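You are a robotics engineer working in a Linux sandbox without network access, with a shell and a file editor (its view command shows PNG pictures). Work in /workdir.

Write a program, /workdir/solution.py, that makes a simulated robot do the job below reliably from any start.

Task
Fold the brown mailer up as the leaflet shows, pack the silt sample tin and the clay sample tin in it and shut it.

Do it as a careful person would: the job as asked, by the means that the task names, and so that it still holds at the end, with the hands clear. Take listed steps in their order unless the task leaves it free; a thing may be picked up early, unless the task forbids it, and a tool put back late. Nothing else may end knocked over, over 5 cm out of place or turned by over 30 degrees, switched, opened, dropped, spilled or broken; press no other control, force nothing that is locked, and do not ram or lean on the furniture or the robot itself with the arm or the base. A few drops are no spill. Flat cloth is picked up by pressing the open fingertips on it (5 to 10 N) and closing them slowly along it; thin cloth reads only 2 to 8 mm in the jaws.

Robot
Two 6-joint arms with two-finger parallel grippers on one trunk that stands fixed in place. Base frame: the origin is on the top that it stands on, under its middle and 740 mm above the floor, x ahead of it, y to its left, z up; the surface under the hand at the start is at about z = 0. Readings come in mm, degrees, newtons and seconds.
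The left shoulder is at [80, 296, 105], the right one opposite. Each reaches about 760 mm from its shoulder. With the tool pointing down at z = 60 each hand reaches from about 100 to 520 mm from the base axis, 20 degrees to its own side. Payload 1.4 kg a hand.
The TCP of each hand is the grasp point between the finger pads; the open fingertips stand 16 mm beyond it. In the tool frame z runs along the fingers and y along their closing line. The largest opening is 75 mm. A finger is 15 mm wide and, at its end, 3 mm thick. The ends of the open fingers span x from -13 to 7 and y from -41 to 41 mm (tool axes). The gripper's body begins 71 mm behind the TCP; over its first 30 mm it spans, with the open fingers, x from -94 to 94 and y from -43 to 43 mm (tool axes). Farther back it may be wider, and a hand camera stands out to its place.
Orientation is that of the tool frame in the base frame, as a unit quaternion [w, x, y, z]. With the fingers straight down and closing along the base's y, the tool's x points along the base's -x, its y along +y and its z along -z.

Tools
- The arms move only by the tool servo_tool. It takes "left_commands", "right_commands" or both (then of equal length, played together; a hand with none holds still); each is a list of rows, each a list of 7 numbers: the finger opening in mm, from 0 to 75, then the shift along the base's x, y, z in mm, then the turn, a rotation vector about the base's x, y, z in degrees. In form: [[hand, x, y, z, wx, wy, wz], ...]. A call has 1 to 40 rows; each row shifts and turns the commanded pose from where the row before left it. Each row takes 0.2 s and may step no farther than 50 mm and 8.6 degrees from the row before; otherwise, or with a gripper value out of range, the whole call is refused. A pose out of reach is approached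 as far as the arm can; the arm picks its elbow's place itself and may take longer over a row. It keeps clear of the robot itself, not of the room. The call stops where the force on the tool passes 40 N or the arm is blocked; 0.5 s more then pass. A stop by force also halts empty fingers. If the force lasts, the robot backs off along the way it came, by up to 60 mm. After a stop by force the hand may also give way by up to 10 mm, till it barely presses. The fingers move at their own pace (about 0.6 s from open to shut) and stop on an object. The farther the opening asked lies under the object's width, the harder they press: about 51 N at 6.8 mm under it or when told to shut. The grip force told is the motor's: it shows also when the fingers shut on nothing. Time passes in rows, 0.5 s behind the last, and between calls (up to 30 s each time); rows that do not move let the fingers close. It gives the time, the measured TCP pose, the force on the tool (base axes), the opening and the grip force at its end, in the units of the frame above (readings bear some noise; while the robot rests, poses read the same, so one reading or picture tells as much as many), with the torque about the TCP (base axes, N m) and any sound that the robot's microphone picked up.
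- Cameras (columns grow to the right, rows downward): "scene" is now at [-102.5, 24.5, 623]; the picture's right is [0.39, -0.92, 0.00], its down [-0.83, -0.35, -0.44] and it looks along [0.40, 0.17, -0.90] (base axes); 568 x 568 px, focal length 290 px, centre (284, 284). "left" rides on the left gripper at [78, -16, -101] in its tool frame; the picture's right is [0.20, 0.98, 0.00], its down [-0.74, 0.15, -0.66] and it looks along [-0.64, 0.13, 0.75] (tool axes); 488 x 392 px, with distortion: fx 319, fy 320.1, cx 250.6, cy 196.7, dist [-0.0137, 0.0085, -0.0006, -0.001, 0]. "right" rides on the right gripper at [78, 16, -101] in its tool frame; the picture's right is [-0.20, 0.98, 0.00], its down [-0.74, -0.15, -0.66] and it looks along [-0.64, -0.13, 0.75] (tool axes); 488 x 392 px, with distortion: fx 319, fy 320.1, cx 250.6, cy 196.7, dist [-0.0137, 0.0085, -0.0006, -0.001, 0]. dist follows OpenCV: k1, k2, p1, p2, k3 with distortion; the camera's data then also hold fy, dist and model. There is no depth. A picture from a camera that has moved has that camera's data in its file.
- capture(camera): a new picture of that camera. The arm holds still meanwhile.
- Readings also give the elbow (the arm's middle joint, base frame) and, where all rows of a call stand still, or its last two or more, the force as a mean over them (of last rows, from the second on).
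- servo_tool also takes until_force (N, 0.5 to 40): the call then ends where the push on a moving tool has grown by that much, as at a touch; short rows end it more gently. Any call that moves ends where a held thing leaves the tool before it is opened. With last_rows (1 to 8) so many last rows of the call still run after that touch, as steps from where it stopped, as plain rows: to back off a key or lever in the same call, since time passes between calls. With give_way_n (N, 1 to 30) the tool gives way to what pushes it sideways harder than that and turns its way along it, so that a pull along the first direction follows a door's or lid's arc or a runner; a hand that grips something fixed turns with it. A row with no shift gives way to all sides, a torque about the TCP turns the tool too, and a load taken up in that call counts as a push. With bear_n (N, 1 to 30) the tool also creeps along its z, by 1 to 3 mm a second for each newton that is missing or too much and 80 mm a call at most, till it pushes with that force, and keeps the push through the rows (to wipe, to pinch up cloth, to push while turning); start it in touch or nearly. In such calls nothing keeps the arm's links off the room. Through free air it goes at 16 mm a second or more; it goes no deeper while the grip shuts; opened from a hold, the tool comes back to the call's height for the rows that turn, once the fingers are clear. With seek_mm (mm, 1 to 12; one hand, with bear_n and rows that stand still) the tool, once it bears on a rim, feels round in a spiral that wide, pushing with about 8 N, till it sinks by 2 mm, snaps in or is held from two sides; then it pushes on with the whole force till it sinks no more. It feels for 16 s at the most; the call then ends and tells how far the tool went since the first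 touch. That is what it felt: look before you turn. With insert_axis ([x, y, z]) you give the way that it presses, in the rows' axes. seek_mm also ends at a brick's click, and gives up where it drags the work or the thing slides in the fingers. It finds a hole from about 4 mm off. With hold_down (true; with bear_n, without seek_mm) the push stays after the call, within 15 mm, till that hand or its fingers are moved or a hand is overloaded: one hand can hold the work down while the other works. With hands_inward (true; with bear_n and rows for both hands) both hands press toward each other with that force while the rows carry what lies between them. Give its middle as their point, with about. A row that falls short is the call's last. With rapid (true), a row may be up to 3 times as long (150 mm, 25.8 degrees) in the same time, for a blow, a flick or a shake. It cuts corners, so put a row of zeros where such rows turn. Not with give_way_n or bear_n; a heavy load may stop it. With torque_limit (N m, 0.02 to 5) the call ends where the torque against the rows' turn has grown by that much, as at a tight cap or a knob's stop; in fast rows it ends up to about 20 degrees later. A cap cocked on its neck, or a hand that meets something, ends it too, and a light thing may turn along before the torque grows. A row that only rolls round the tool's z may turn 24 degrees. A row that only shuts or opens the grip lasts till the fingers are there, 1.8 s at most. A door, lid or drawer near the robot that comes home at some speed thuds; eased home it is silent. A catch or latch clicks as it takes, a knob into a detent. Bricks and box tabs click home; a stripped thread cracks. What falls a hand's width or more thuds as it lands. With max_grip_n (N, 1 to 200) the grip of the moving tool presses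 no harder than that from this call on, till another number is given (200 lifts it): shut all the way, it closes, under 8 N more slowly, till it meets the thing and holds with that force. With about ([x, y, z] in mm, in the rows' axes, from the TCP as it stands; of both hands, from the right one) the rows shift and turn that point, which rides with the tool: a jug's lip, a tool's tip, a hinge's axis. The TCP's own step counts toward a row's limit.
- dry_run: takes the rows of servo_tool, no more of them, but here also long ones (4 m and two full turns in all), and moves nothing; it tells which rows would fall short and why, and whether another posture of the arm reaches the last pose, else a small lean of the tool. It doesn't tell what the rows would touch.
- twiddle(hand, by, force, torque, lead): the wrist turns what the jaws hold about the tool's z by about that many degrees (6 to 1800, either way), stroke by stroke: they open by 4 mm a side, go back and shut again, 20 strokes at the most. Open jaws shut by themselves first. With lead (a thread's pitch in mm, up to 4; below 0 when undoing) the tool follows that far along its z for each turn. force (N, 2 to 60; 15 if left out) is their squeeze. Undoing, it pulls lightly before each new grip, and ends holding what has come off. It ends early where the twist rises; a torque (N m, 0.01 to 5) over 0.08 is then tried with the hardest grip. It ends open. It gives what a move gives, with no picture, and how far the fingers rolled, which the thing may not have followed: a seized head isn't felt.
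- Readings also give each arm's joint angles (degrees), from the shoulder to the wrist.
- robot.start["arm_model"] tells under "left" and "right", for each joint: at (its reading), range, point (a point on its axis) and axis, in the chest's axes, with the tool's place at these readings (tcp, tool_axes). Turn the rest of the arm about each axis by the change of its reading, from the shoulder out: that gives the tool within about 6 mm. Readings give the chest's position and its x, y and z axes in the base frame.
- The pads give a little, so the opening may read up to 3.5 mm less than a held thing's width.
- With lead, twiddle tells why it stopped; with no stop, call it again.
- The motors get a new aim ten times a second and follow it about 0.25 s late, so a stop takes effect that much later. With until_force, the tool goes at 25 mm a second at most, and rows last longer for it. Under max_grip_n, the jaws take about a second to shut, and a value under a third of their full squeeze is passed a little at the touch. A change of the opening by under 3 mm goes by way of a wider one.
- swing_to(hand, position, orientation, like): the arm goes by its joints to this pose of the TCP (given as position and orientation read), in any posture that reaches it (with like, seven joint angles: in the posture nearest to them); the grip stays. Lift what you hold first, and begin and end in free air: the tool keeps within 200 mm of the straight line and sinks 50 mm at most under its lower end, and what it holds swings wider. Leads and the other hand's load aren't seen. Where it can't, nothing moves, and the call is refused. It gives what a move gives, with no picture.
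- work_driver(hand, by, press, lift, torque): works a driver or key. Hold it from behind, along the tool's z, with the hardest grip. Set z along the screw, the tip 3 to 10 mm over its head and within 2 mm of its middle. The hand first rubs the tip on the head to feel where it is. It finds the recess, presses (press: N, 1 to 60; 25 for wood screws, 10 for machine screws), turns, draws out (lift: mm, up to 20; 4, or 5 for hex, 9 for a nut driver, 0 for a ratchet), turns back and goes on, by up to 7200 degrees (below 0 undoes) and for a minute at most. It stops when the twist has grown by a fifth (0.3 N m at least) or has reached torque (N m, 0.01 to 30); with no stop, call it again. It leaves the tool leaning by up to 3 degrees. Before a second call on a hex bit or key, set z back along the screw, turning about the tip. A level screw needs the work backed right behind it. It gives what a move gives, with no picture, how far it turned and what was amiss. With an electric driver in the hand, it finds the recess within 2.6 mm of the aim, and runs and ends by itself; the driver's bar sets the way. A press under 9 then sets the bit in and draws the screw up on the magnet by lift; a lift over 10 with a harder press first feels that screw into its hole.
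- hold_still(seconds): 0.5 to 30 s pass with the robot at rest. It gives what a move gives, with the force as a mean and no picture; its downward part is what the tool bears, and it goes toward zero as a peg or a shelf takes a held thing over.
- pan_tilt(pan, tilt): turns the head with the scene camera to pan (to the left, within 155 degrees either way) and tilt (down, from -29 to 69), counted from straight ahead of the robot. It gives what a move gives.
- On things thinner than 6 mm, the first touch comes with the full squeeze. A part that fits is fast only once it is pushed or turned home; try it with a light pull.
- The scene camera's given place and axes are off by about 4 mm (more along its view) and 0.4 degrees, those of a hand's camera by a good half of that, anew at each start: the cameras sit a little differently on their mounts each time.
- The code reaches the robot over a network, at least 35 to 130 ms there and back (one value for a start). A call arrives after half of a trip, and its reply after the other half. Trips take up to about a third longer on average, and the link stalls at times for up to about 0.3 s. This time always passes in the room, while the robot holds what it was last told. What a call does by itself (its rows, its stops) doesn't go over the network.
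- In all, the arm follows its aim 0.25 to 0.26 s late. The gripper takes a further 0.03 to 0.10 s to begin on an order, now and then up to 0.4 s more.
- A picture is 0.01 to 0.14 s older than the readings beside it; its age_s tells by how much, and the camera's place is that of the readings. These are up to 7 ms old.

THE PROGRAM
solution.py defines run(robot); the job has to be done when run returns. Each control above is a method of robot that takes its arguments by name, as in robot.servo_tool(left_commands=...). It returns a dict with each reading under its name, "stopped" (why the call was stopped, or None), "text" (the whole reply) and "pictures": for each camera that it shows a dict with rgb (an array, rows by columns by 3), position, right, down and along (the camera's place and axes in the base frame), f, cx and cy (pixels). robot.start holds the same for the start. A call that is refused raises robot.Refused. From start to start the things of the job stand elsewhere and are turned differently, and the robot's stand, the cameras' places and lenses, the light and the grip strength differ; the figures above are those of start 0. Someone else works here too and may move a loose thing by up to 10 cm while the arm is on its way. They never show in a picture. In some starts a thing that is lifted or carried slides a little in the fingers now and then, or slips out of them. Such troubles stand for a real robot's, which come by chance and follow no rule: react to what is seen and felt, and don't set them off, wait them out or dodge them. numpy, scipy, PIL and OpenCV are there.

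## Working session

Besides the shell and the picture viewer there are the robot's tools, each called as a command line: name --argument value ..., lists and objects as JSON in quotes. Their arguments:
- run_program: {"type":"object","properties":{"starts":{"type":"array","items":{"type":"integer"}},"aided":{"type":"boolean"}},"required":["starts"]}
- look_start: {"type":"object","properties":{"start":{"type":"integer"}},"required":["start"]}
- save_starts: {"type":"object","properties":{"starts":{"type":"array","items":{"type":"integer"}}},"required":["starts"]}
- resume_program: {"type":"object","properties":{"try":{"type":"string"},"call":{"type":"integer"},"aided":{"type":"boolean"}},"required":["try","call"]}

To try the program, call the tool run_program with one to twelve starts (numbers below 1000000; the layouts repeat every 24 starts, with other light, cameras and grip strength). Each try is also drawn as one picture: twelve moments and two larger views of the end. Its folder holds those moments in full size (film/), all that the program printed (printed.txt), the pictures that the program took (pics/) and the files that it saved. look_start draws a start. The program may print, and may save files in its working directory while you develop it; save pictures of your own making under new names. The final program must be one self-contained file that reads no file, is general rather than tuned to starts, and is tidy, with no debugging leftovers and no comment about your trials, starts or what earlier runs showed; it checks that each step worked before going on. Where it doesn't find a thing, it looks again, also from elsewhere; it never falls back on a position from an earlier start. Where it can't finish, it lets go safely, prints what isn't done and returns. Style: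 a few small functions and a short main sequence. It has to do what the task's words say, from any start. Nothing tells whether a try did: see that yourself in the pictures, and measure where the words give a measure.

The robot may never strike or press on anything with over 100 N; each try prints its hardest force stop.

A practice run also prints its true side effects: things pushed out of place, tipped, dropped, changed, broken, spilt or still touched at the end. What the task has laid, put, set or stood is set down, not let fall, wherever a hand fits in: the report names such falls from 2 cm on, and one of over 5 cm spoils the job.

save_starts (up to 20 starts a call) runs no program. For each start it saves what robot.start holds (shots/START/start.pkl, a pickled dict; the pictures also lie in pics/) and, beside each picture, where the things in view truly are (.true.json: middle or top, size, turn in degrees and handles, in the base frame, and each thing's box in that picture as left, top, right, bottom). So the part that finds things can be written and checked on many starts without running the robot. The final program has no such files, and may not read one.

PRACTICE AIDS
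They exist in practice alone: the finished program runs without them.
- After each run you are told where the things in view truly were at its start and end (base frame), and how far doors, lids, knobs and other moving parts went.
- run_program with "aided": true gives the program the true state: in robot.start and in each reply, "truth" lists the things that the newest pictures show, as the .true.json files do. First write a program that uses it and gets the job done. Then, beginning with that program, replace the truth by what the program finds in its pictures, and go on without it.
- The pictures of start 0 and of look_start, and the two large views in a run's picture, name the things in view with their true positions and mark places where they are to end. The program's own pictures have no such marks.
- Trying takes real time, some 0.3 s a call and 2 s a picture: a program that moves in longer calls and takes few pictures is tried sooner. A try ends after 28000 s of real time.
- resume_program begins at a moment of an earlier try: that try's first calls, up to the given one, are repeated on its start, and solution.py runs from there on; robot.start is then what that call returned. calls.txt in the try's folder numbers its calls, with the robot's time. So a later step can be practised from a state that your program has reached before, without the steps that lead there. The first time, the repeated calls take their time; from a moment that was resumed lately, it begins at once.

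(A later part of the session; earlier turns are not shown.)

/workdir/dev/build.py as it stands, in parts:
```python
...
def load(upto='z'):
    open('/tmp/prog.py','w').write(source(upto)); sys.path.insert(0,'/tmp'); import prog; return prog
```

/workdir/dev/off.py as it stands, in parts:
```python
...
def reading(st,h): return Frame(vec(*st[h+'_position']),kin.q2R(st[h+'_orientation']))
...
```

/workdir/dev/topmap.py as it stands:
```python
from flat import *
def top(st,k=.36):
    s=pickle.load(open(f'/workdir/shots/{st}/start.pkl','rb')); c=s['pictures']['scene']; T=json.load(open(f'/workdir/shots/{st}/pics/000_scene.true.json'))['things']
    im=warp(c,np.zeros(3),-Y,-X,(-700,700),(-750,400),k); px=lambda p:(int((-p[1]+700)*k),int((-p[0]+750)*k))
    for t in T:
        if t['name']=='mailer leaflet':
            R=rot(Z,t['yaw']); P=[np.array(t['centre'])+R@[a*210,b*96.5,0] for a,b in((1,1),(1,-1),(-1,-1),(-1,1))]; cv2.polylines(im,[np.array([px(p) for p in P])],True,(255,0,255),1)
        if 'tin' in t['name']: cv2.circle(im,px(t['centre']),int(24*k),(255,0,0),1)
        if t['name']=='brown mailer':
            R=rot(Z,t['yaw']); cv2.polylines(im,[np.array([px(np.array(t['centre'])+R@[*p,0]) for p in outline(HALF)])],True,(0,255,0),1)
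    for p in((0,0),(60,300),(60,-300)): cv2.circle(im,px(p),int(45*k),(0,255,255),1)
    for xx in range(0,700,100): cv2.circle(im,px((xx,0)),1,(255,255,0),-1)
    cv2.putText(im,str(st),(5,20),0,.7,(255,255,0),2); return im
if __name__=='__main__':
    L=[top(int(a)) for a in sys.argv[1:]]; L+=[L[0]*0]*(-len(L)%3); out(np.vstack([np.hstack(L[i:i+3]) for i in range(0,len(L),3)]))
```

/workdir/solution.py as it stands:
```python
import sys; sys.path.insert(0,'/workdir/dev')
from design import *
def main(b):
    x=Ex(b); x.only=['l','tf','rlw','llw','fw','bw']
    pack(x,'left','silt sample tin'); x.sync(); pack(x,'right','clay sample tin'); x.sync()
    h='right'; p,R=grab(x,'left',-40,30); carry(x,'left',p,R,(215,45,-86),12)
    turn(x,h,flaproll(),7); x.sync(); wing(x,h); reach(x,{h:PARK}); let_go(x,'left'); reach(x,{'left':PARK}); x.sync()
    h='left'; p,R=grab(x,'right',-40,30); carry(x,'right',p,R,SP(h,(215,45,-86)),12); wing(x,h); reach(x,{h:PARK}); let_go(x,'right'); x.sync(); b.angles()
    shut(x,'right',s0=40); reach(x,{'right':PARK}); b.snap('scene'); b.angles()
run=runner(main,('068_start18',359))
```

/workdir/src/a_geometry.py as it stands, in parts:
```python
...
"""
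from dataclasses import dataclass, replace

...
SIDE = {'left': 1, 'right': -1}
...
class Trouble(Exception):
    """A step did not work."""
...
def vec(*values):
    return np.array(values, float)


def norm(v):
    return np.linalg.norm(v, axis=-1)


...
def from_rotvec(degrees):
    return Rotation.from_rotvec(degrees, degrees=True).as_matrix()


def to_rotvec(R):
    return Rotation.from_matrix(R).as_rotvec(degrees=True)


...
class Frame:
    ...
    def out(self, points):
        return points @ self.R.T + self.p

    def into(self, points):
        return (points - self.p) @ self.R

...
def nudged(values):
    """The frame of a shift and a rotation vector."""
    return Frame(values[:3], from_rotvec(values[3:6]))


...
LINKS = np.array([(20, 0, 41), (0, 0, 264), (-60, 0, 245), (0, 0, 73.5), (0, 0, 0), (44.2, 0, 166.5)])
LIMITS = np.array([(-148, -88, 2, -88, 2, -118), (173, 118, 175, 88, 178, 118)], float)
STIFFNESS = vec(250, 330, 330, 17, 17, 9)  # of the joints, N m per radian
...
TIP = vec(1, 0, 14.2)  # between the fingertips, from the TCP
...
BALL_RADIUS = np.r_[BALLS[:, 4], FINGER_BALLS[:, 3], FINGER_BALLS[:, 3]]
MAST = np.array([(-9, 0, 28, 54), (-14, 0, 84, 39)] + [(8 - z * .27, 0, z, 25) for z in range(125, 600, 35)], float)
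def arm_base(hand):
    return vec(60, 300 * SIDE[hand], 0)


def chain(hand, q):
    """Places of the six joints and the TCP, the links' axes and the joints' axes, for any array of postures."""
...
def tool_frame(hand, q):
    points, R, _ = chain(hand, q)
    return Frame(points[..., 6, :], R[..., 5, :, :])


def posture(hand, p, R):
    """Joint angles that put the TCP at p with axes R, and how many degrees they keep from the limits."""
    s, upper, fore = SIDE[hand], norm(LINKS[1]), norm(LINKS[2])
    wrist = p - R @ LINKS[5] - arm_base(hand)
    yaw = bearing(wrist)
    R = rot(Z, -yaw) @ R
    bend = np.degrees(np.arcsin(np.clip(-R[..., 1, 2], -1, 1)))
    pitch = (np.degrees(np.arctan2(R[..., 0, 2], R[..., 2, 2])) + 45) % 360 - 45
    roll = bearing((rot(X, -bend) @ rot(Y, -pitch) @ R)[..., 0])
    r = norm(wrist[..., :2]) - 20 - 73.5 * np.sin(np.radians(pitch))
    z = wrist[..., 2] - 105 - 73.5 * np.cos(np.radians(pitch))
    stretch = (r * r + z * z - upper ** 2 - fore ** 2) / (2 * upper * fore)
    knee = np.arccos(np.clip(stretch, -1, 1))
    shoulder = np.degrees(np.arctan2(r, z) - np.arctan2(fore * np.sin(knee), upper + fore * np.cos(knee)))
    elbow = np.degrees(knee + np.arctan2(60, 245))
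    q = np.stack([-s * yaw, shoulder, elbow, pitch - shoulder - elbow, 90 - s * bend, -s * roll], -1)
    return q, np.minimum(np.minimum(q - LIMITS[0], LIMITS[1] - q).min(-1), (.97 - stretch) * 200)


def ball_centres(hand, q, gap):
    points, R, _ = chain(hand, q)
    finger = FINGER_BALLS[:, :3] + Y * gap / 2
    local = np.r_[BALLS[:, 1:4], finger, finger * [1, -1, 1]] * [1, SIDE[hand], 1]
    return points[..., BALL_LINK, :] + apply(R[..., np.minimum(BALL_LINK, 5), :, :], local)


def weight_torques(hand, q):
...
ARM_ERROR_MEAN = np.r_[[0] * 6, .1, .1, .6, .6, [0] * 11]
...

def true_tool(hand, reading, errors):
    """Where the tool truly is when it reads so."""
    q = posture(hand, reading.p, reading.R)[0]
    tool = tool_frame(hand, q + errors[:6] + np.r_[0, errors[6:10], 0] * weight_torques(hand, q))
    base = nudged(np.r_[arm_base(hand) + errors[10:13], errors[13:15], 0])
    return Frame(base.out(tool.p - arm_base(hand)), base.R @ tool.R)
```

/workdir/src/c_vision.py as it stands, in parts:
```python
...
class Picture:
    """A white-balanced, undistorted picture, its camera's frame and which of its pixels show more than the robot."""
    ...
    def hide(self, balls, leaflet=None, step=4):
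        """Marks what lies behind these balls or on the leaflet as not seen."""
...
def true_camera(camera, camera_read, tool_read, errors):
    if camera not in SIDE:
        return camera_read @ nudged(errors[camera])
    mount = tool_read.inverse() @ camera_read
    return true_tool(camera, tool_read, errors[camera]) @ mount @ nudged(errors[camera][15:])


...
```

```bash
cd /workdir/dev; python3 topmap.py 0 1 2 3 4 5 8 21 22; python3 - <<'E'
import json,numpy as np
for st in range(24):
    T=json.load(open(f'/workdir/shots/{st}/pics/000_scene.true.json'))['things']
    import pickle; s=pickle.load(open(f'/workdir/shots/{st}/start.pkl','rb'))
    o=[]
    for n in('brown mailer','mailer leaflet','silt sample tin','clay sample tin'):
        t=[t for t in T if t['name']==n]
        o.append('%5.0f %5.0f %4.0f'%(*t[0]['centre'][:2],t[0].get('yaw',0)) if t else ' '*16)
    print(st,' | '.join(o),np.round(s['left_position'][:2]),np.round(s['right_position'][:2]),s['head pan, tilt'], [t['name'] for t in T if 'mailer' not in t['name'] and 'tin' not in t['name']])
E
cat flat.py | cut -c1-200 | head -30
```

```text
0   136   154  -89 |   517   105  -80 |   117   486  150 |   338  -176  123 [390. 219.] [ 399. -297.] [23.0, 63.9] []
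1   149   128  117 |                  |   187  -176  -10 |   101   555  125 [399. 298.] [ 399. -298.] [27.1, 61.2] []
2   149  -141 -102 |   522  -202  -81 |   100   114  135 |   172  -481 -159 [398. 297.] [ 397. -298.] [-21.9, 68.8] []
3   132   124   99 |                  |    77  -143  152 |   155   450   -6 [399. 297.] [ 397. -297.] [18.3, 68.8] []
4   158   119  103 |                  |     8  -101 -104 |    16   486    4 [399. 297.] [ 399. -298.] [28.2, 68.8] []
5   248  -348  -75 |   543   -94  -51 |    40    87   22 |   434  -499 -161 [389. 219.] [ 158. -539.] [-20.7, 62.2] []
6   131   134 -110 |                  |   282   462   90 |   148  -184   -1 [158. 539.] [ 399. -298.] [14.4, 63.3] []
7   148   104  -87 |   511    92  -92 |    97   475  119 |   288  -111  -25 [399. 297.] [ 399. -298.] [24.3, 62.8] []
8   150   152   84 |                  |    86  -136   38 |   164   529  160 [397. 298.] [ 400. -298.] [26.1, 68.8] []
9   153   145   99 |                  |    54   -87  -30 |   170   471   89 [399. 297.] [ 399. -298.] [24.8, 66.3] []
10   148  -116  -81 |   516  -262 -100 |   187   193  -29 |   168  -466 -169 [399. 298.] [ 398. -298.] [-16.4, 68.8] []
11   132  -129 -105 |   498   -23  -78 |   270    89 -100 |   105  -484  -59 [399. 297.] [ 398. -298.] [-28.3, 58.2] []
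12   148   -65  -87 |   521   -55  -93 |   154   216  161 |   126  -531   21 [399. 297.] [ 399. -297.] [-22.0, 55.3] []
13   139  -136   72 |                  |    51  -484 -137 |    84   113   32 [397. 297.] [ 399. -298.] [-30.8, 68.8] []
14   173   141 -114 |   521   225  -80 |   103   499  -31 |   294  -195   76 [399. 297.] [ 400. -298.] [22.1, 55.6] []
15   182   -96  -54 |   508  -157  -95 |   234   309   36 |    96  -450  126 [400. 298.] [ 399. -298.] [-10.8, 56.8] []
16   120   101  -95 |   519    67  -86 |   156   460  -62 |    58  -170  152 [400. 297.] [ 400. -297.] [19.2, 68.8] []
17   127  -135  -86 |   495  -193 -103 |   238   113  122 |   303  -383   15 [400. 297.] [ 306. -298.] [-11.5, 63.1] []
18   149     2  -61 |   522    22  -93 |   273   283  -64 |   274  -199  -17 [397. 297.] [ 398. -298.] [-3.5, 57.3] []
19   146    71  103 |                  |     2  -144  -56 |   217   324  -33 [396. 297.] [ 397. -298.] [5.0, 68.8] []
20   140    89 -111 |   514    83  -84 |   301   538   54 |   114  -144  -12 [158. 539.] [ 399. -297.] [21.0, 58.4] []
21   281  -305  -79 |   496   -51  -34 |   126   -89  -70 |   408  -582  132 [388. 219.] [ 158. -538.] [-33.0, 53.3] []
22   232  -369  -23 |   487   -66  -45 |   132   -67 -123 |   582  -493 -166 [390. 219.] [ 159. -539.] [-48.4, 59.7] []
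23   136    99 -102 |   517    41  -90 |   292   365   -5 |    12  -140  -93 [396. 297.] [ 398. -297.] [13.6, 65.9] []
from cam import *
from scipy.optimize import least_squares
from scipy.ndimage import map_coordinates
HALF=[(0,-97.5),(7,-101),(10.5,-108.5),(85,-108.5),(85,-106.5),(109,-105),(133,-90),(133,-60),(130,-56),(85,-56),(85,-54.3),(143,-54.3),(143,-50.5),(202,-48),(202,48),(143,50.5),(143,54.3),(85,54.3),(
def outline(half): return np.array(half+[(-u,v) for u,v in half[-2:0:-1]],float)
def samples(poly,step=4):
    P=[];N=[]
    for a,b in zip(poly,np.roll(poly,-1,0)):
        L=np.linalg.norm(b-a); n=int(round(L/step))
        for k in range(n): P.append(a+(b-a)*(k+.5)/n); N.append(np.array([b[1]-a[1],a[0]-b[0]])/L)
    return np.array(P),np.array(N)
def allsamples(poly):
    P,N=samples(poly,3)
    for a in (1,-1):
        for b in (1,-1):
            q=np.array([(78,17),(78,38.5),(82.5,38.5),(82.5,17)])*[a,b]
            p,n=samples(q if a*b>0 else q[::-1],3); P=np.r_[P,p]; N=np.r_[N,n]
    return P,N
def chroma(rgb):
    f=rgb.astype(np.float32); return f[...,0]-f[...,2]
def moved(c,x):
    R=Rv(x[3:]); d=dict(c); d['position']=np.array(c['position'])+x[:3]
    for k in('right','down','along'): d[k]=R@c[k]
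    return d
def fitcam(c,o,Rm,poly,mask):
    ch=cv2.GaussianBlur(chroma(c['rgb']),(0,0),.8); lvl=np.percentile(ch[mask>0],90)
    br=np.clip((ch/lvl-.45)*5,-1,1)*mask
    best=None; k=.5
    T=np.zeros((int(480*k),int(500*k)),np.float32); cv2.fillPoly(T,[np.round((poly+[250,160])*k).astype(np.int32)],1)
    T=T-.7*(cv2.dilate(T,np.ones((25,25)))-T)
```

View /tmp/m.png

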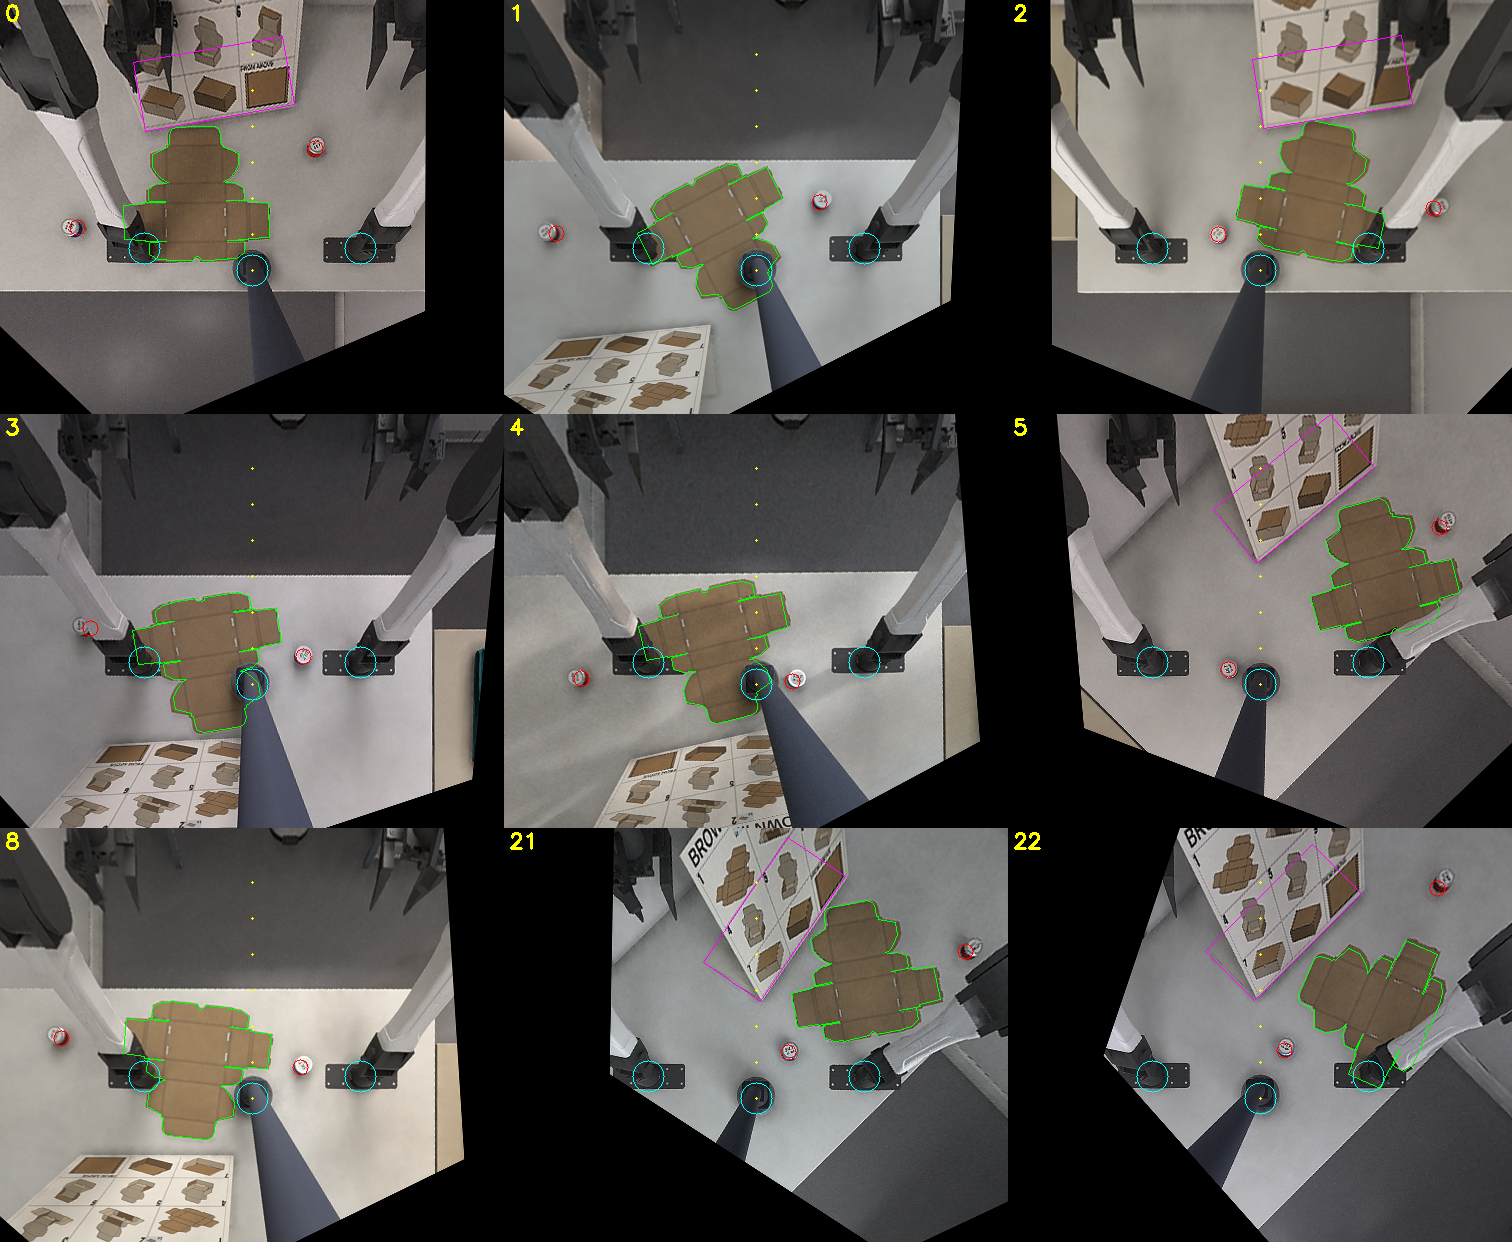

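```bash
cd /workdir/dev; sed -n 1,40p coll.py | cut -c1-240; sed -n 1,31p cam.py | cut -c1-220; python3 - <<'E'
import pickle
L=pickle.load(open('/workdir/runs/073_start18/log.pkl','rb'))
print(L[-1]['text']); print({k:v for k,v in L[-1].items() if k not in('text','state','known','truth','cmd','cams','mem')}.keys())
print([e['text'][-400:] for e in L if e['name']=='capture'][-1])
E
ls /workdir/runs | head -8; ls -la /workdir/runs/073_start18; tail -3 /workdir/runs/073_start18/calls.txt
```

```text
from lib import *
def links(h,q):
    s=SIDE[h]; R=rot(Z,-s*q[0]); p=np.array([60,300*s,105.])+R@[20,0,0]; R1=R@rot(Y,q[1]); p2=p+R1@Z*L1; R2=R1@rot(Y,q[2]); p3=p2+R2@rot(Y,-A2)@Z*L2
    R3=R2@rot(Y,q[3]); p4=p3+R3@Z*L3; R4=R3@rot(X,-s*(q[4]-90)); R5=R4@rot(Z,-s*q[5]); M=np.diag([1,s,1.])
    return np.array([[60,300*s,0],p,p,p2,p3,p4,p4+R5@TOFF]),np.array([M,R@M,R1@M,R2@M,R3@M,R4@M,R5@M])
S0=[(0,0,0,20,45),(0,0,-60,-10,35),(0,0,60,-10,35),(0,0,0,55,40),(1,0,0,0,50)]+[(2,0,0,z,36) for z in (50,100,150,200)]+[(2,0,0,264,50),(3,-50,0,10,42)]+[(3,-60,0,z,33) for z in (60,110,160,205)]+[(4,0,0,0,42),(4,-20,0,35,35),(4,-65,0,73,35
S0=np.array(S0,float); LK=S0[:,0].astype(int)
MAST=np.array([(0,0,25,42)]+[(-z*.2,0,z,27) for z in range(70,600,40)],float)
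OWN=np.array([[a>=4 and b<=2 for b in LK] for a in LK]); MOV=LK>=2
def spheres(h,q,S):
    P,R=links(h,q); return P[LK]+np.einsum('nij,nj->ni',R[LK],S[:,:3])
try: SF,MF=pickle.load(open('/workdir/dev/coll.pkl','rb'))
except Exception: pass
def gaps(Q):
    C={h:spheres(h,q,SF) for h,q in Q.items()}; d=lambda a,ra,b,rb:np.linalg.norm(a[:,None]-b[None],axis=2)-ra[:,None]-rb[None]; r=SF[:,3]; o={}
    for h in C: o[h]=min(d(C[h],r,C[h],r)[OWN].min(),d(C[h][MOV],r[MOV],MF[:,:3],MF[:,3]).min())
    if len(C)==2: o['both']=d(C['left'],r,C['right'],r).min()
    return o
if __name__=='__main__':
    import re,glob
    from scipy.optimize import minimize
    from collections import Counter
    D=sum([pickle.load(open(f,'rb')) for f in glob.glob('/workdir/runs/*/dry.pkl')],[]); A=[];why=Counter()
    for Q,q0,t in D:
        n=len(list(Q.values())[0]); f=sorted((int(a),b) for a,b in re.findall(r'\(row (\d+): ([^;]*)',t)); k=f[0][0]-1 if f else n
        if f: why[f[0][1]]+=1
        def add(i,y):
            L=[links(h,Q[h][i] if h in Q else q0[h]) for h in H]; A.append(([l[0] for l in L],[l[1] for l in L],y))
        if f and 'meet' in f[0][1] and k>=7: add(k,-1)
        for i in (k-1,k-3):
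            if i>=6: add(i,1)
    print(why); P=np.array([a[0] for a in A])[:,:,LK]; R=np.array([a[1] for a in A])[:,:,LK]; y=np.array([a[2] for a in A]); n=len(LK); m=len(MAST)
    I,J=np.nonzero(OWN); mi,mj=np.nonzero(np.outer(MOV,np.ones(m))); bi,bj=np.nonzero(np.outer(LK>=2,LK>=0))
    I,J=np.r_[I,I+n,mi,mi+n,bi],np.r_[J,J+n,mj+2*n,mj+2*n,bj+n]
    x0=np.r_[S0[:,1:].ravel(),MAST.ravel()]; N=np.arange(len(y))
    def world(x):
        S=x[:4*n].reshape(n,4); M=x[4*n:].reshape(m,4); C=(P+np.einsum('ahnij,nj->ahni',R,S[:,:3])).reshape(len(y),2*n,3)
        return np.concatenate([C,np.broadcast_to(M[:,:3],(len(y),m,3))],1),np.r_[S[:,3],S[:,3],M[:,3]]
    x=x0.copy()
    for rnd in range(4):
import cv2, json, pickle, glob
from lib import *
def proj(c,P):
    P=np.atleast_2d(P)-np.array(c['position']); x=P@c['right']; y=P@c['down']; z=P@c['along']; x=x/z;y=y/z
    if 'dist' in c:
        k1,k2,p1,p2,k3=c['dist']; r=x*x+y*y; d=1+k1*r+k2*r*r+k3*r**3
        x,y=x*d+2*p1*x*y+p2*(r+2*x*x),y*d+p1*(r+2*y*y)+2*p2*x*y
    return np.column_stack([c['f']*x+c['cx'],c.get('fy',c['f'])*y+c['cy']])
def loadrun(n,st="*"):
    d=glob.glob(f'/workdir/runs/{n:03d}_start{st}')[0]; L=pickle.load(open(d+'/log.pkl','rb'))
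    fs=[f for f in sorted(glob.glob(d+'/pics/*.png'),key=lambda f:int(f.split('/')[-1].split('_')[0])) if '/000_' not in f]
    caps=[e for e in L if e['name']=='capture']
    for e,f in zip(caps,fs[-len(caps):]):
        e['cam']=list(e['cams'])[0]; e['c']=dict(e['cams'][e['cam']]); e['c']['rgb']=cv2.imread(f)[:,:,::-1].copy(); e['file']=f
    return L,caps
def epose(e,h): return np.array(e['state'][h+'_position']),q2R(e['state'][h+'_orientation'])
def warp(c,o,a,b,ar,br,k=4):
    A,B=np.meshgrid(np.arange(ar[0],ar[1],1/k),np.arange(br[0],br[1],1/k))
    P=o+A[...,None]*a+B[...,None]*b; uv=proj(c,P.reshape(-1,3)).reshape(*A.shape,2).astype(np.float32)
    return cv2.remap(c['rgb'],uv[...,0],uv[...,1],cv2.INTER_CUBIC)
def grid(im,ar,br,k,step=10,col=(0,255,255)):
    o=im.copy()
    for a in range(int(np.ceil(ar[0]/step))*step,ar[1],step):
        x=int((a-ar[0])*k); cv2.line(o,(x,0),(x,o.shape[0]),col,1)
    for a in range(int(np.ceil(br[0]/step))*step,br[1],step):
        x=int((a-br[0])*k); cv2.line(o,(0,x),(o.shape[1],x),col,1)
    o=cv2.addWeighted(o,.25,im,.75,0)
    for a in range(int(np.ceil(ar[0]/step/2))*step*2,ar[1],step*2): cv2.putText(o,str(a),(int((a-ar[0])*k),12),0,.4,(255,0,0))
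    for a in range(int(np.ceil(br[0]/step/2))*step*2,br[1],step*2): cv2.putText(o,str(a),(0,int((a-br[0])*k)),0,.4,(255,0,0))
    return o
def out(im,f='/tmp/m.png'): cv2.imwrite(f,im[:,:,::-1])
taken
dict_keys(['stopped', 'taken', 'n', 'name', 'grip'])
taken
003_start18
004_start18
005_start18
005_start42
006_start18
007_start18
008_start18
009_start18
total 1060
drwxr-xr-x  4 agent agent   4096 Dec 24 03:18 .
drwxr-xr-x 74 agent agent   4096 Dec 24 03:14 ..
-rw-r--r--  1 agent agent   9284 Jan  1  1970 calls.txt
drwxr-xr-x  2 agent agent   4096 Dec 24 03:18 film
-rw-r--r--  1 agent agent 758715 Jan  1  1970 film.png
-rw-r--r--  1 agent agent 284218 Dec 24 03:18 log.pkl
drwxr-xr-x  2 agent agent   4096 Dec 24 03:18 pics
-rw-r--r--  1 agent agent   2922 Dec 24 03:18 printed.txt
-rw-r--r--  1 agent agent    695 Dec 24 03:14 solution.py
415 981.5 s hold_still
416 984.2 s servo_tool
417 984.3 s capture
```

```bash
cd /workdir; python3 - <<'E'
import pickle,glob,re,collections
L=pickle.load(open('/workdir/runs/073_start18/log.pkl','rb'))
print(L[-2]['text']); print(L[-2].keys())
c=collections.Counter()
for f in glob.glob('/workdir/runs/*/log.pkl'):
    try: L=pickle.load(open(f,'rb'))
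    except Exception as e: continue
    for e in L:
        if e.get('stopped'): c['S:'+re.sub(r'\d+','N',e['stopped'])]+=1
        if e['name']=='servo_tool':
            for l in e.get('text','').split('\n'):
                if l and not l.startswith(('left_','right_','clock','chest','head')): c[re.sub(r'[\d.]+','N',l)[:200]]+=1
for k,v in c.most_common(30): print(v,k)
E
ls -la --time-style=full-iso runs/005_start18 runs/005_start42 | grep -v "^total"; tail -1 runs/005_start18/calls.txt; sed -n 1,12p runs/005_start18/solution.py
```

```text
clock: 984.2
left_position: [371.6, 186.4, 241.7]
left_orientation: [0.257, 0.171, 0.95, -0.049]
left_wrist_force: [-0.3, -0.1, 0.4]
left_ft_torque: [-0.04, -0.03, -0.01]
left_finger_gap: 43.8
left_grip_force: 0.1
left_joint angles: [19.8, -0.4, 0.0, 80.2, 69.9, 89.4, -0.4]
left_elbow: [77.0, 294.1, 369.2]
right_position: [372.2, -190.5, 240.0]
right_orientation: [0.255, -0.168, 0.951, 0.039]
right_wrist_force: [1.7, 1.3, 1.5]
right_ft_torque: [-0.03, 0.03, 0.03]
right_finger_gap: 59.8
right_grip_force: 0.1
right_joint angles: [19.7, -0.3, 0.0, 80.4, 70.1, 90.5, -0.5]
right_elbow: [77.0, -294.2, 369.0]
right joints allow a turn about the tool's z of: [120.0, -120.0]
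chest position: [0.1, 0.1, 105.0]
chest axes: [[1.0, 0.0, 0.0], [0.0, 1.0, 0.0], [0.0, 0.0, 1.0]]
head pan, tilt: [0.0, 63.9]
dict_keys(['stopped', 'text', 'clock', 'left_position', 'left_orientation', 'left_wrist_force', 'left_ft_torque', 'left_finger_gap', 'left_grip_force', 'left_joint angles', 'left_elbow', 'right_position', 'right_orientation', 'right_wrist_force', 'right_ft_torque', 'right_finger_gap', 'right_grip_force', 'right_joint angles', 'right_elbow', "right joints allow a turn about the tool's z of", 'chest position', 'chest axes', 'head pan, tilt', 'truth', 'cams', 'n', 'name', 'cmd', 'grip', 'mem', 'known', 'state'])
1031 right joints allow a turn about the tool's z of: [N, -N]
626 left joints allow a turn about the tool's z of: [N, -N]
43 left joints allow a turn about the tool's z of: [N, N]
37 left hand out of reach, approached as far as the arm can: row N (row N: the arm would meet the other arm; short by N mm and N degrees)
32 stops so far: N
31 right joints allow a turn about the tool's z of: [N, N]
20 right hand out of reach, approached as far as the arm can: row N (row N: the arm would meet the other arm; short by N mm and N degrees)
11 the left forearm leant on something, up to N N
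9 S:stopped in row N (right hand): the held thing left the tool; the commanded pose is now the measured one
9 stopped in row N (right hand): the held thing left the tool; the commanded pose is now the measured one
7 stops so far: N, the hardest at N N
5 S:stopped in row N (right hand): the force on the tool passed its limit at N N (the readings are from after the stop); the commanded pose is now the measured one
5 stopped in row N (right hand): the force on the tool passed its limit at N N (the readings are from after the stop); the commanded pose is now the measured one
5 S:stopped in row N (left hand): the arm was blocked (arm near the other arm); the commanded pose is now the measured one
5 stopped in row N (left hand): the arm was blocked (arm near the other arm); the commanded pose is now the measured one
4 S:stopped in row N (left hand): the held thing left the tool; the commanded pose is now the measured one
4 stopped in row N (left hand): the held thing left the tool; the commanded pose is now the measured one
3 left hand out of reach, approached as far as the arm can: row N (row N: the arm would meet the robot's body; short by N mm and N degrees)
2 left hand out of reach, approached as far as the arm can: row N (row N: joint N at its end (N is at the shoulder); short by N mm and N degrees)
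2 S:stopped in row N (left hand): the force on the tool passed its limit at N N (the readings are from after the stop); the commanded pose is now the measured one
2 stopped in row N (left hand): the force on the tool passed its limit at N N (the readings are from after the stop); the commanded pose is now the measured one
2 heard: click, click
1 right hand out of reach, approached as far as the arm can: row N (row N: joint N at its end (N is at the shoulder); short by N mm and N degrees)
runs/005_start18:
drwxr-xr-x  4 agent agent   4096 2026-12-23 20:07:16.695150751 +0000 .
drwxr-xr-x 74 agent agent   4096 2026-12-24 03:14:11.440183611 +0000 ..
-rw-r--r--  1 agent agent   1835 1970-01-01 00:00:00.000000000 +0000 calls.txt
drwxr-xr-x  2 agent agent   4096 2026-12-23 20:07:16.683150750 +0000 film
-rw-r--r--  1 agent agent 843326 1970-01-01 00:00:00.000000000 +0000 film.png
-rw-r--r--  1 agent agent 485887 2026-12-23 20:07:08.071150387 +0000 log.pkl
drwxr-xr-x  2 agent agent   4096 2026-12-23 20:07:08.058184121 +0000 pics
-rw-r--r--  1 agent agent      0 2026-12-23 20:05:10.987269705 +0000 printed.txt
-rw-r--r--  1 agent agent   1008 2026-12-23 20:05:10.463843481 +0000 solution.py

runs/005_start42:
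drwxr-xr-x  4 agent agent   4096 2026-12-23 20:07:19.183150855 +0000 .
drwxr-xr-x 74 agent agent   4096 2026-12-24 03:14:11.440183611 +0000 ..
-rw-r--r--  1 agent agent   1836 1970-01-01 00:00:00.000000000 +0000 calls.txt
drwxr-xr-x  2 agent agent   4096 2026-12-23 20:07:19.171150855 +0000 film
-rw-r--r--  1 agent agent 865625 1970-01-01 00:00:00.000000000 +0000 film.png
-rw-r--r--  1 agent agent 485816 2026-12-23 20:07:11.016697777 +0000 log.pkl
drwxr-xr-x  2 agent agent   4096 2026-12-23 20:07:11.002446316 +0000 pics
-rw-r--r--  1 agent agent      0 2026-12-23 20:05:12.705581294 +0000 printed.txt
-rw-r--r--  1 agent agent   1008 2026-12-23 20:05:12.223145500 +0000 solution.py
95 86.7 s capture
import sys; sys.path.insert(0,'/workdir/dev')
from lib import *
def main(b):
    b.call('pan_tilt',pan=0,tilt=62)
    b.snap('scene')
    rng=np.random.default_rng(1)
    for h in H:
        s=SIDE[h]; home=b.cmd[h]; P=[]
        while len(P)<22:
            t=np.array([rng.uniform(130,260),rng.uniform(-90,110),0])
            az=rng.uniform(0,360); el=rng.uniform(40,90); d=rng.uniform(170,270)
            eye=t+d*rot(Z,az)@rot(Y,-el)@X
```

```bash
cd /workdir; cat runs/045_start18/printed.txt | cut -c1-130; cat runs/055_start18/printed.txt | cut -c1-130; sed -n 1,40p runs/057_start18/printed.txt | cut -c1-140 | head -4; grep -n "^17[0-9]" runs/056_start18/printed.txt | cut -c1-150;  cat runs/068_start18/printed.txt | cut -c1-150 | tail -32
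```

```text
135  r [ -25.4 -122.1    2.4] F [-0.5  2.4 -1.9]  bw=44 fw=11 @193,31,2 -90 t0
136  r [ -23.8 -104.9    0.6] F [-0.7  7.2  3.3]  bw=44 fw=11 @193,31,2 -90 t0
137 fw:30.5 r [ -23.9 -100.2   13.8] F [-1.5 10.8  7.7]  bw=44 fw=25 @193,31,2 -90 t0
138 fw:50 r [-23.6 -94.4  24.3] F [-2.   9.1  6.4]  bw=44 fw=38 @193,31,2 -90 t0
139 fw:70 r [-23.8 -89.5  28.9] F [-1.6 10.9  3.8]  bw=44 fw=44 @193,31,2 -90 t0
140 fw:95 r [-23.1 -67.9  36.5] F [-1.4 11.2 -0.9]  bw=44 fw=70 @193,31,2 -90 t0
141 fw:120 r [-24.5 -50.3  30.3] F [-1.7 10.   0.8]  bw=44 fw=94 @193,31,2 -90 t0
142 fw:140 r [-24.5 -37.8  21.8] F [-1.4  8.9 -0.6]  bw=44 fw=126 @193,31,2 -90 t0
144  r [-24.1 -35.7  20.6] F [-1.6  6.7  2.6]  bw=44 fw=132 @193,30,2 -90 t0
145  r [-24.1 -35.4  20.4] F [-1.4  6.2  3.2]  bw=44 fw=133 @194,30,2 -90 t0
146 fw:120 r [-23.9 -46.2  28.9] F [-1.5  1.6  8.1]  bw=44 fw=106 @193,30,2 -90 t0
147 fw:95 r [-23.5 -58.2  41.8] F [-1.4 -0.1  8.2]  bw=44 fw=87 @193,30,2 -90 t0
148 fw:80 r [-25.4 -66.1  68.5] F [-1.3  0.2  6.6]  bw=44 fw=79 @193,30,2 -90 t0
  bw=44 fw=79 rlw=27 tf=14 @193,30,2 -90 t0
146  r [-24.9 -40.   37.2] F [-0.5  4.1  2.5]  fw=112 lfe=0 rfe=0 @193,30,2 -90 t0
147  r [-24.2 -30.2  31.8] F [-1.   4.8  2.5]  fw=129 lfe=0 rfe=0 @193,30,2 -90 t0
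148  r [-24.  -26.7  29. ] F [-1.   6.6 -0.2]  fw=135 lfe=-1 rfe=-1 @193,30,2 -90 t0
149  r [-23.7 -24.2  26.1] F [-1.4  9.4 -5.5]  fw=140 lfe=-10 rfe=-10 @193,30,2 -90 t0
150  r [-23.7 -21.3  22.6] F [ -1.7  10.9 -11.1]  fw=146 lfe=-24 rfe=-24 @193,30,2 -90 t0
151  r [-23.5 -20.1  20.7] F [ -1.6  12.4 -15.8]  fw=148 lfe=-30 rfe=-30 @194,30,2 -90 t0
152  r [-23.4 -18.6  19.1] F [ -1.4  10.9 -12.1]  fw=152 lfe=-48 rfe=-48 @194,30,2 -90 t0
153  r [-25.9 -60.9  71. ] F [-1.2  0.3  9.4]  fw=91 lfe=-25 rfe=-25 @194,30,2 -90 t0
175  r [58.7  9.  33.5] F [ -3.7  -6.9 -23.7]  bw=148 fw=88 l=4 rbe=-22 rfe=-25 riw=0 row=0 rwt=-0 @159,10,2 -91 t0
176  r [58.8  7.6 31.2] F [ -0.   -4.3 -16.2]  bw=151 fw=86 l=-1 rbe=-42 rfe=-25 riw=0 row=0 rwt=-0 @159,10,2 -91 t0
177  r [149.   85.5 130.6] F [-1.3 -1.6 -4.7]  bw=91 fw=86 l=1 rbe=-21 riw=0 row=0 rwt=-0 @159,10,2 -91 t0
180  r [123.6  48.1  22.9] F [-7.7 -4.8 -8.6]  rbe=19 rfe=-25 riw=0 row=0 rwt=-0 @159,10,2 -91 t0
4:171 pin l [-156.4    9.2   -0.9] F [  0.3   2.5 -23.3]  bw=43 fw=91 l=0 rbe=0 @159,10,2 -90 t0
5:174  r [58.6 14.5 42.7] F [  1.   -1.5 -10.5]  bw=139 l=4 rbe=-4 rfe=-25 @159,10,2 -91 t0
6:175 bw:141 r [59.4  9.1 36.1] F [  0.2  -5.3 -15.6]  bw=145 l=5 rbe=-18 rfe=-25 @159,10,2 -91 t0
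7:176 bw:152 r [61.9  3.9 28.9] F [ -2.2  -9.2 -26.5]  bw=151 fw=86 l=0 rbe=-33 rfe=-25 @159,10,2 -91 t0
8:177  r [60.1  3.3 25.8] F [  3.1  -5.6 -15.6]  bw=157 l=-8 rbe=-62 rfe=-25 @159,10,2 -91 t0
9:178  r [145.9  85.9 130.3] F [ 2.1 -0.1  1.4]  bw=96 l=0 rbe=-34 @159,10,2 -91 t0
306  l [-102.7  -20.7   38.8] F [ 4.2  2.3 -5.6]  fw=91 lbe=99 lfe=65 liw=1 llw=22 low=0 lwt=-0 @167,-14,2 -90 t0
307 lfe:115 l [-74.4 -18.9  37.5] F [ 3.5 -0.8 -1.5]  fw=91 lbe=99 lfe=119 liw=1 llw=22 low=0 lwt=-0 @167,-14,2 -90 t0
308 lfe:147 l [-55.3 -33.4  38.6] F [ 4.7 -2.2 -3.8]  bw=86 fw=91 lbe=99 lfe=154 llw=22 low=0 lwt=-0 @167,-14,2 -90 t0
309  l [-55.3 -33.4  38.4] F [ 3.9 -1.9 -3. ]  bw=86 fw=91 lbe=99 lfe=154 llw=22 low=0 lwt=-0 @167,-14,2 -90 t0
310  l [-128.7  -18.7   67.8] F [ 0.8  0.1 -2.1]  fw=91 lbe=99 lfe=92 liw=1 llw=22 low=0 lwt=-0 @167,-14,2 -90 t0
  bw=86 fw=91 lbe=99 lfe=92 liw=1 llw=22 rbe=89 rfe=90 riw=98 row=90 rwt=81 @167,-14,2 -90 t0
313 gap 2.1 l [-96.6  46.7 118. ] F [ 1.3  0.3 -1.4]  bw=86 fw=91 lbe=99 lfe=92 llw=23 low=0 @167,-14,2 -90 t0
314  l [-93.   68.2 119.8] F [ 1.9 -2.1 -4.1]  bw=88 fw=91 lbe=99 lfe=92 llw=-33 @168,-14,2 -91 t0
315  l [-92.9  68.3 119.7] F [ 2.  -1.9 -4.6]  bw=88 fw=91 lbe=99 lfe=92 llw=-33 @168,-14,2 -91 t0
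316  l [-96.4  57.2 119.2] F [-0.   0.1 -0.8]  bw=88 fw=91 lbe=99 lfe=92 llw=-2 @168,-14,2 -91 t0
317  l [-137.3   58.8  156.5] F [ 1.4 -0.3 -1.4]  bw=88 fw=91 lbe=98 lfe=92 llw=-3 @168,-14,2 -91 t0
  bw=88 lbe=98 liw=1 llw=-3 l=1 rbe=90 riw=98 rlw=-6 row=90 rwt=81 tf=14 @168,-13,2 -91 t0
323 gap 2.3 l [-26.9 -57.5  29.6] F [-0.7  0.7 -3.1]  bw=88 fw=91 lbe=98 lfe=92 low=0 lwt=-0 @162,-13,2 -90 t0
326  l [-28.7 -50.8  29.3] F [-0.9  1.2 -8. ]  bw=88 fw=91 lbe=98 lfe=92 llw=-3 low=0 lwt=-0 @219,1,2 -117 t0
327 roll 21 l [-42.2 -52.4  47.4] F [ 1.  -0.6 -3.1]  bw=88 fw=91 lbe=98 lfe=92 low=20 lwt=-0 @223,7,32 -116 t20
328 roll 41 l [-62.1 -51.8  60.9] F [ 0.2 -0.3 -3.9]  bw=88 fw=91 lbe=98 lfe=92 liw=1 low=41 lwt=-0 @231,21,59 -116 t41
329 roll 62 l [-87.3 -53.2  66.9] F [  7.7  -0.6 -10.5]  bw=88 fw=91 lbe=98 lfe=91 liw=1 low=61 lwt=-0 @242,46,79 -117 t61
332  l [-27.8 -52.9  29.6] F [ 0.4 -0.3 -4.7]  bw=88 fw=91 lbe=98 lfe=91 low=32 lwt=-0 @220,2,3 -117 t1
337 gap 2.3 r [ 40.7 -55.1  28. ] F [-0.8  0.1 -0.9]  bw=88 fw=91 lfe=91 liw=1 low=32 lwt=-0 @217,4,2 -117 t0
  bw=88 fw=91 lfe=91 liw=1 llw=-3 low=32 rbe=90 rfe=90 riw=98 rlw=-6 row=90 rwt=81 @217,4,2 -117 t0
341  l [-105.5   -5.7   79. ] F [ 1.5  1.4 -3.2]  bw=88 fw=91 lbe=98 lfe=91 liw=4 llw=-3 low=86 lwt=5 @217,4,2 -117 t0
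342  l [-84.   -2.3  54.2] F [-0.4 -1.5 -2.4]  bw=88 fw=91 lbe=98 lfe=92 liw=10 llw=-3 low=90 lwt=92 @217,4,2 -117 t0
343  l [-72.5   4.1  14.1] F [-1.4  1.2 -2.8]  bw=88 fw=91 lbe=91 lfe=92 liw=49 llw=-3 low=89 lwt=98 @217,4,2 -117 t0
   ! 346 ['stopped in row 3 (left hand): the held thing left the tool; the commanded pose is now the measured one']
   ! 348 ['stopped in row 3 (left hand): the held thing left the tool; the commanded pose is now the measured one']
349 9.2 l [-88.1  -3.2  19.1] F [ 1.5 -1.2  3.7]  bw=88 fw=91 lbe=90 lfe=90 liw=110 llw=-3 low=90 lwt=70 @216,11,4 -116 t1
   ! 350 ['heard: click, click', 'stopped in row 7 (left hand): the held thing left the tool; the commanded pose is now the measured one']
351 9.4 l [-85.8   0.4  12.1] F [ 0.5  3.8 -7.4]  bw=88 fw=91 lbe=90 lfe=90 liw=100 llw=-3 low=90 lwt=80 @216,6,2 -117 t0
352  l [-86.7   0.3  13.6] F [ 0.7 -0.7  1.5]  bw=88 fw=91 lbe=90 lfe=90 liw=100 llw=-3 low=90 lwt=80 @216,7,2 -117 t0
353  l [-85.4   0.6  15.2] F [ 0.5  1.7 -3.5]  bw=88 fw=91 lbe=90 lfe=90 liw=99 llw=-3 low=90 lwt=80 @216,7,2 -117 t0
  bw=88 fw=91 lbe=90 lfe=90 liw=99 llw=-3 low=90 lwt=80 rbe=90 rfe=90 riw=98 row=90 rwt=81 @216,7,2 -116 t0
  lbe=90 lfe=90 liw=99 llw=-3 low=90 lwt=80 rbe=90 rlw=-6 rwt=81 tf=14 @216,7,2 -116 t0
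```

```bash
cd /workdir; python3 - <<'E'
import re
f='src/a_geometry.py'; s=open(f).read()
s=s.replace('''"""Joint angles that put the TCP at p with axes R, and how many degrees they keep from the limits."""''','''"""Joint angles that put the TCP at p with axes R."""''')
s=s.replace('''    q = np.stack([-s * yaw, shoulder, elbow, pitch - shoulder - elbow, 90 - s * bend, -s * roll], -1)
    return q, np.minimum(np.minimum(q - LIMITS[0], LIMITS[1] - q).min(-1), (.97 - stretch) * 200)
''','''    return np.stack([-s * yaw, shoulder, elbow, pitch - shoulder - elbow, 90 - s * bend, -s * roll], -1)


def spare(q):
    """How many degrees the joints keep from their limits."""
    return np.minimum(q - LIMITS[0], LIMITS[1] - q).min(-1)
''')
s=s.replace("LIMITS = np.array([(-148, -88, 2, -88, 2, -118)","LIMITS = np.array([(-148, -88, 28, -88, 2, -118)")
i=s.index('def true_tool(')
s=s[:i]+'''def joint_errors(hand, q, errors):
    return errors[:6] + np.r_[0, errors[6:10], 0] * weight_torques(hand, q)


def stand_error(hand, errors):
    return nudged(np.r_[arm_base(hand) + errors[10:13], errors[13:15], 0]) @ Frame(-arm_base(hand), np.eye(3))


def true_tool(hand, reading, errors):
    """Where the tool truly is when it reads so."""
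    q = posture(hand, reading.p, reading.R)
    return stand_error(hand, errors) @ tool_frame(hand, q + joint_errors(hand, q, errors))


'''
open(f,'w').write(s)
E
cat > src/d_rig.py <<'E'
# ---------------------------------------------------------------- the robot

@dataclass
class Way:
    """A waypoint: the place between the fingertips, the tool's axes, the opening, the force to push with,
    the length of the steps that lead there and the seconds to stay."""
    tip: np.ndarray
    axes: np.ndarray
    gap: float = 0
    push: tuple = (0, 0, 0)
    step: float = 6
    stay: float = 0

    def placed(self, frame):
        return replace(self, tip=frame.out(self.tip), axes=frame.R @ self.axes, push=frame.R @ self.push)

    def moved(self, shift, **changes):
        return replace(self, tip=self.tip + shift, **changes)

    def of(self, hand):
        """The right hand's waypoint, mirrored if it is for the left."""
        if hand == 'right':
            return self
        flip = np.diag([-1., 1, 1])
        return replace(self, tip=flip @ self.tip, axes=flip @ self.axes * [1, -1, 1], push=flip @ self.push)


def between(start, end, gap, step):
    """Rows (frame, opening) that lead straight from one frame to another."""
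    turn = to_rotvec(end.R @ start.R.T)
    count = max(1, int(np.ceil(max(norm(end.p - start.p) / step, norm(turn) / 7))))
    return [(Frame(start.p + (end.p - start.p) * k, from_rotvec(turn * k) @ start.R), gap)
            for k in np.arange(1, count + 1) / count]


class Rig:
    """The robot as it truly stands and moves. Postures are joint angles as they are commanded and read."""

    def __init__(self, robot):
        self.robot, self.reading = robot, robot.start
        self.errors = {'left': ARM_ERROR_MEAN, 'right': ARM_ERROR_MEAN, 'scene': np.zeros(6)}
        self.sent = {hand: self.read(hand) for hand in SIDE}
        self.gap = dict.fromkeys(SIDE, 75.)
        self.astray = set(SIDE)  # hands whose command is known only from a reading
        self.clicks = 0

    def call(self, name, **arguments):
        reply = getattr(self.robot, name)(**arguments)
        if 'clock' in reply:
            self.reading = reply
        self.clicks += reply['text'].count('click')
        return reply

    def read(self, hand):
        return Frame(vec(*self.reading[f'{hand}_position']),
                     Rotation.from_quat(np.roll(self.reading[f'{hand}_orientation'], -1)).as_matrix())

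    def opening(self, hand):
        return self.reading[f'{hand}_finger_gap']

    def q(self, hand):
        return posture(hand, self.sent[hand].p, self.sent[hand].R)

    def here(self, hand):
        """The waypoint at which the hand truly is."""
        tool = true_tool(hand, self.read(hand), self.errors[hand])
        return Way(tool.out(TIP), tool.R, self.gap[hand])

    def centres(self, hand, q, gap):
        errors = self.errors[hand]
        return stand_error(hand, errors).out(ball_centres(hand, q + joint_errors(hand, q, errors), gap))

    def posture_for(self, hand, tip, axes):
        stand = stand_error(hand, self.errors[hand])
        q = true = posture(hand, stand.into(tip - axes @ TIP), stand.R.T @ axes)
        for _ in range(2):
            q = true - joint_errors(hand, q, self.errors[hand])
        return q

    @staticmethod
    def tip_jacobian(hand, q):
        points, R, axes = chain(hand, q)
        return np.cross(axes, points[6] + R[5] @ TIP - points[:6]) / 1000

    def command(self, hand, way):
        """The frame to send, which lies beyond the waypoint by as much as the joints give under the push."""
        q = self.posture_for(hand, way.tip, way.axes)
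        if spare(q) < -2:
            raise Trouble(f'the {hand} hand cannot reach there')
        return tool_frame(hand, q + np.degrees(self.tip_jacobian(hand, q) @ way.push / STIFFNESS))

    def force(self, hand):
        """What the fingertips push with, from how far the joints are behind their commands."""
        read = self.read(hand)
        q = posture(hand, read.p, read.R)
        return np.linalg.lstsq(self.tip_jacobian(hand, q) / STIFFNESS[:, None], np.radians(self.q(hand) - q),
                               rcond=None)[0]

    def play(self, rows, **options):
        """Sends rows (frame, opening) by hand; a hand with fewer stays at its last. False if a touch ended them."""
        while any(rows.values()):
            count = min(40, max(map(len, rows.values())))
            meant = {hand: (rows.get(hand, []) + (rows.get(hand) or [(self.sent[hand], self.gap[hand])])[-1:] * count)
                     for hand in SIDE}
            commands = {f'{hand}_commands': [] for hand in rows}
            for hand in rows:
                for frame, gap in meant[hand][:count]:
                    last = self.sent[hand]
                    commands[f'{hand}_commands'].append(
                        np.r_[gap, frame.p - last.p, to_rotvec(frame.R @ last.R.T)].tolist())
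                    self.sent[hand], self.gap[hand] = frame, gap
            reply = self.call('servo_tool', **commands, **options)
            stop = reply['stopped']
            if not stop and 'as far as the arm can' not in reply['text']:
                rows = {hand: part[count:] for hand, part in rows.items() if part[count:]}
                continue
            for hand in SIDE if stop else rows:
                self.sent[hand] = self.read(hand)
                self.astray.add(hand)
            if stop and 'held thing' in stop:
                done = int(re.search(r'row (\d+)', stop)[1])
                rows = {hand: between(self.sent[hand], *meant[hand][done - 1], 10) + rows.get(hand, [])[done:]
                        for hand in SIDE}
            elif stop and options:
                return False
            else:
                raise Trouble(stop or 'an arm fell short')
        return True

    def follow(self, hand, ways, **options):
        rows, last = [], self.sent[hand]
        for way in ways:
            frame = self.command(hand, way)
            rows += between(last, frame, way.gap, way.step)
            last = frame
            if way.stay < 2:
                rows += rows[-1:] * round(way.stay / .2)
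            else:
                self.play({hand: rows})
                self.call('hold_still', seconds=way.stay)
                rows = []
        return self.play({hand: rows}, **options)

    def swing(self, hand, postures, gap, step=38):
        """Goes by the joints through these postures."""
        rows, last = [], self.q(hand)
        for q in postures:
            for count in range(1, 200):
                tool = tool_frame(hand, np.linspace(last, q, count + 1))
                turns = to_rotvec(tool.R[1:] @ tool.R[:-1].transpose(0, 2, 1))
                if norm(np.diff(tool.p, axis=0)).max() < step and norm(turns).max() < 8.2:
                    break
            rows += rows[-1:] + [(Frame(p, R), gap) for p, R in zip(tool.p[1:], tool.R[1:])]
            last = q
        self.play({hand: rows})

    def realign(self, hand):
        """In free air: makes the command known again."""
        if hand in self.astray:
            frame = self.sent[hand]
            self.call('swing_to', hand=hand, position=frame.p.tolist(), like=self.reading[f'{hand}_joint angles'],
                      orientation=np.roll(Rotation.from_matrix(frame.R).as_quat(), 1).tolist())
            self.astray.remove(hand)

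    def land(self, hand, way):
        """Feels for the surface at the waypoint. Gives the shift that takes the waypoint onto it."""
        above = way.moved(Z * 7, step=15)
        self.follow(hand, [above])
        drift = (above.tip - self.here(hand).tip) * [.7, .7, 0]
        along = way.axes[:, 2]
        for depth in (4.5, 7.5, 10.5, 13.5):
            self.follow(hand, [way.moved(drift + along * depth, step=3)])
            push = self.force(hand) @ along
            if push > 6:
                return drift + Z * (self.here(hand).tip[2] - way.tip[2] - .06 * push * along[2])
        self.follow(hand, [way.moved(Z * 45, step=15)])
        raise Trouble('no surface is felt under the fingertips')

    def pin(self, hand, way):
        """Presses the fingertips on the card with the waypoint's force."""
        way = way.moved(self.land(hand, way))
        for _ in range(3):
            self.follow(hand, [way])
            missing = self.force(hand)[2] - way.push[2]
            if missing < 3:
                return
            way = replace(way, tip=np.r_[self.here(hand).tip[:2], way.tip[2] - missing / 3])

    def picture(self, camera, leaflet=None, data=None):
        """A picture with the camera's true frame, and the frame that was read."""
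        picture = Picture(data or self.call('capture', camera=camera)['pictures'][camera])
        read = picture.camera
        picture.camera = true_camera(camera, read, camera in SIDE and self.read(camera), self.errors)
        arms = [np.c_[self.centres(hand, posture(hand, self.read(hand).p, self.read(hand).R), self.opening(hand)),
                      BALL_RADIUS * 1.1 + 4] for hand in SIDE]
        picture.hide(np.concatenate([*arms, MAST]), leaflet)
        return picture, read


E
sed -i 's/^from dataclasses import dataclass, replace/import re\nfrom dataclasses import dataclass, replace/' src/a_geometry.py
python3 - <<'E'
import numpy as np
print(np.degrees(np.arccos(.97))+np.degrees(np.arctan2(60,245)))
E
```

```text
27.830652859363372
```

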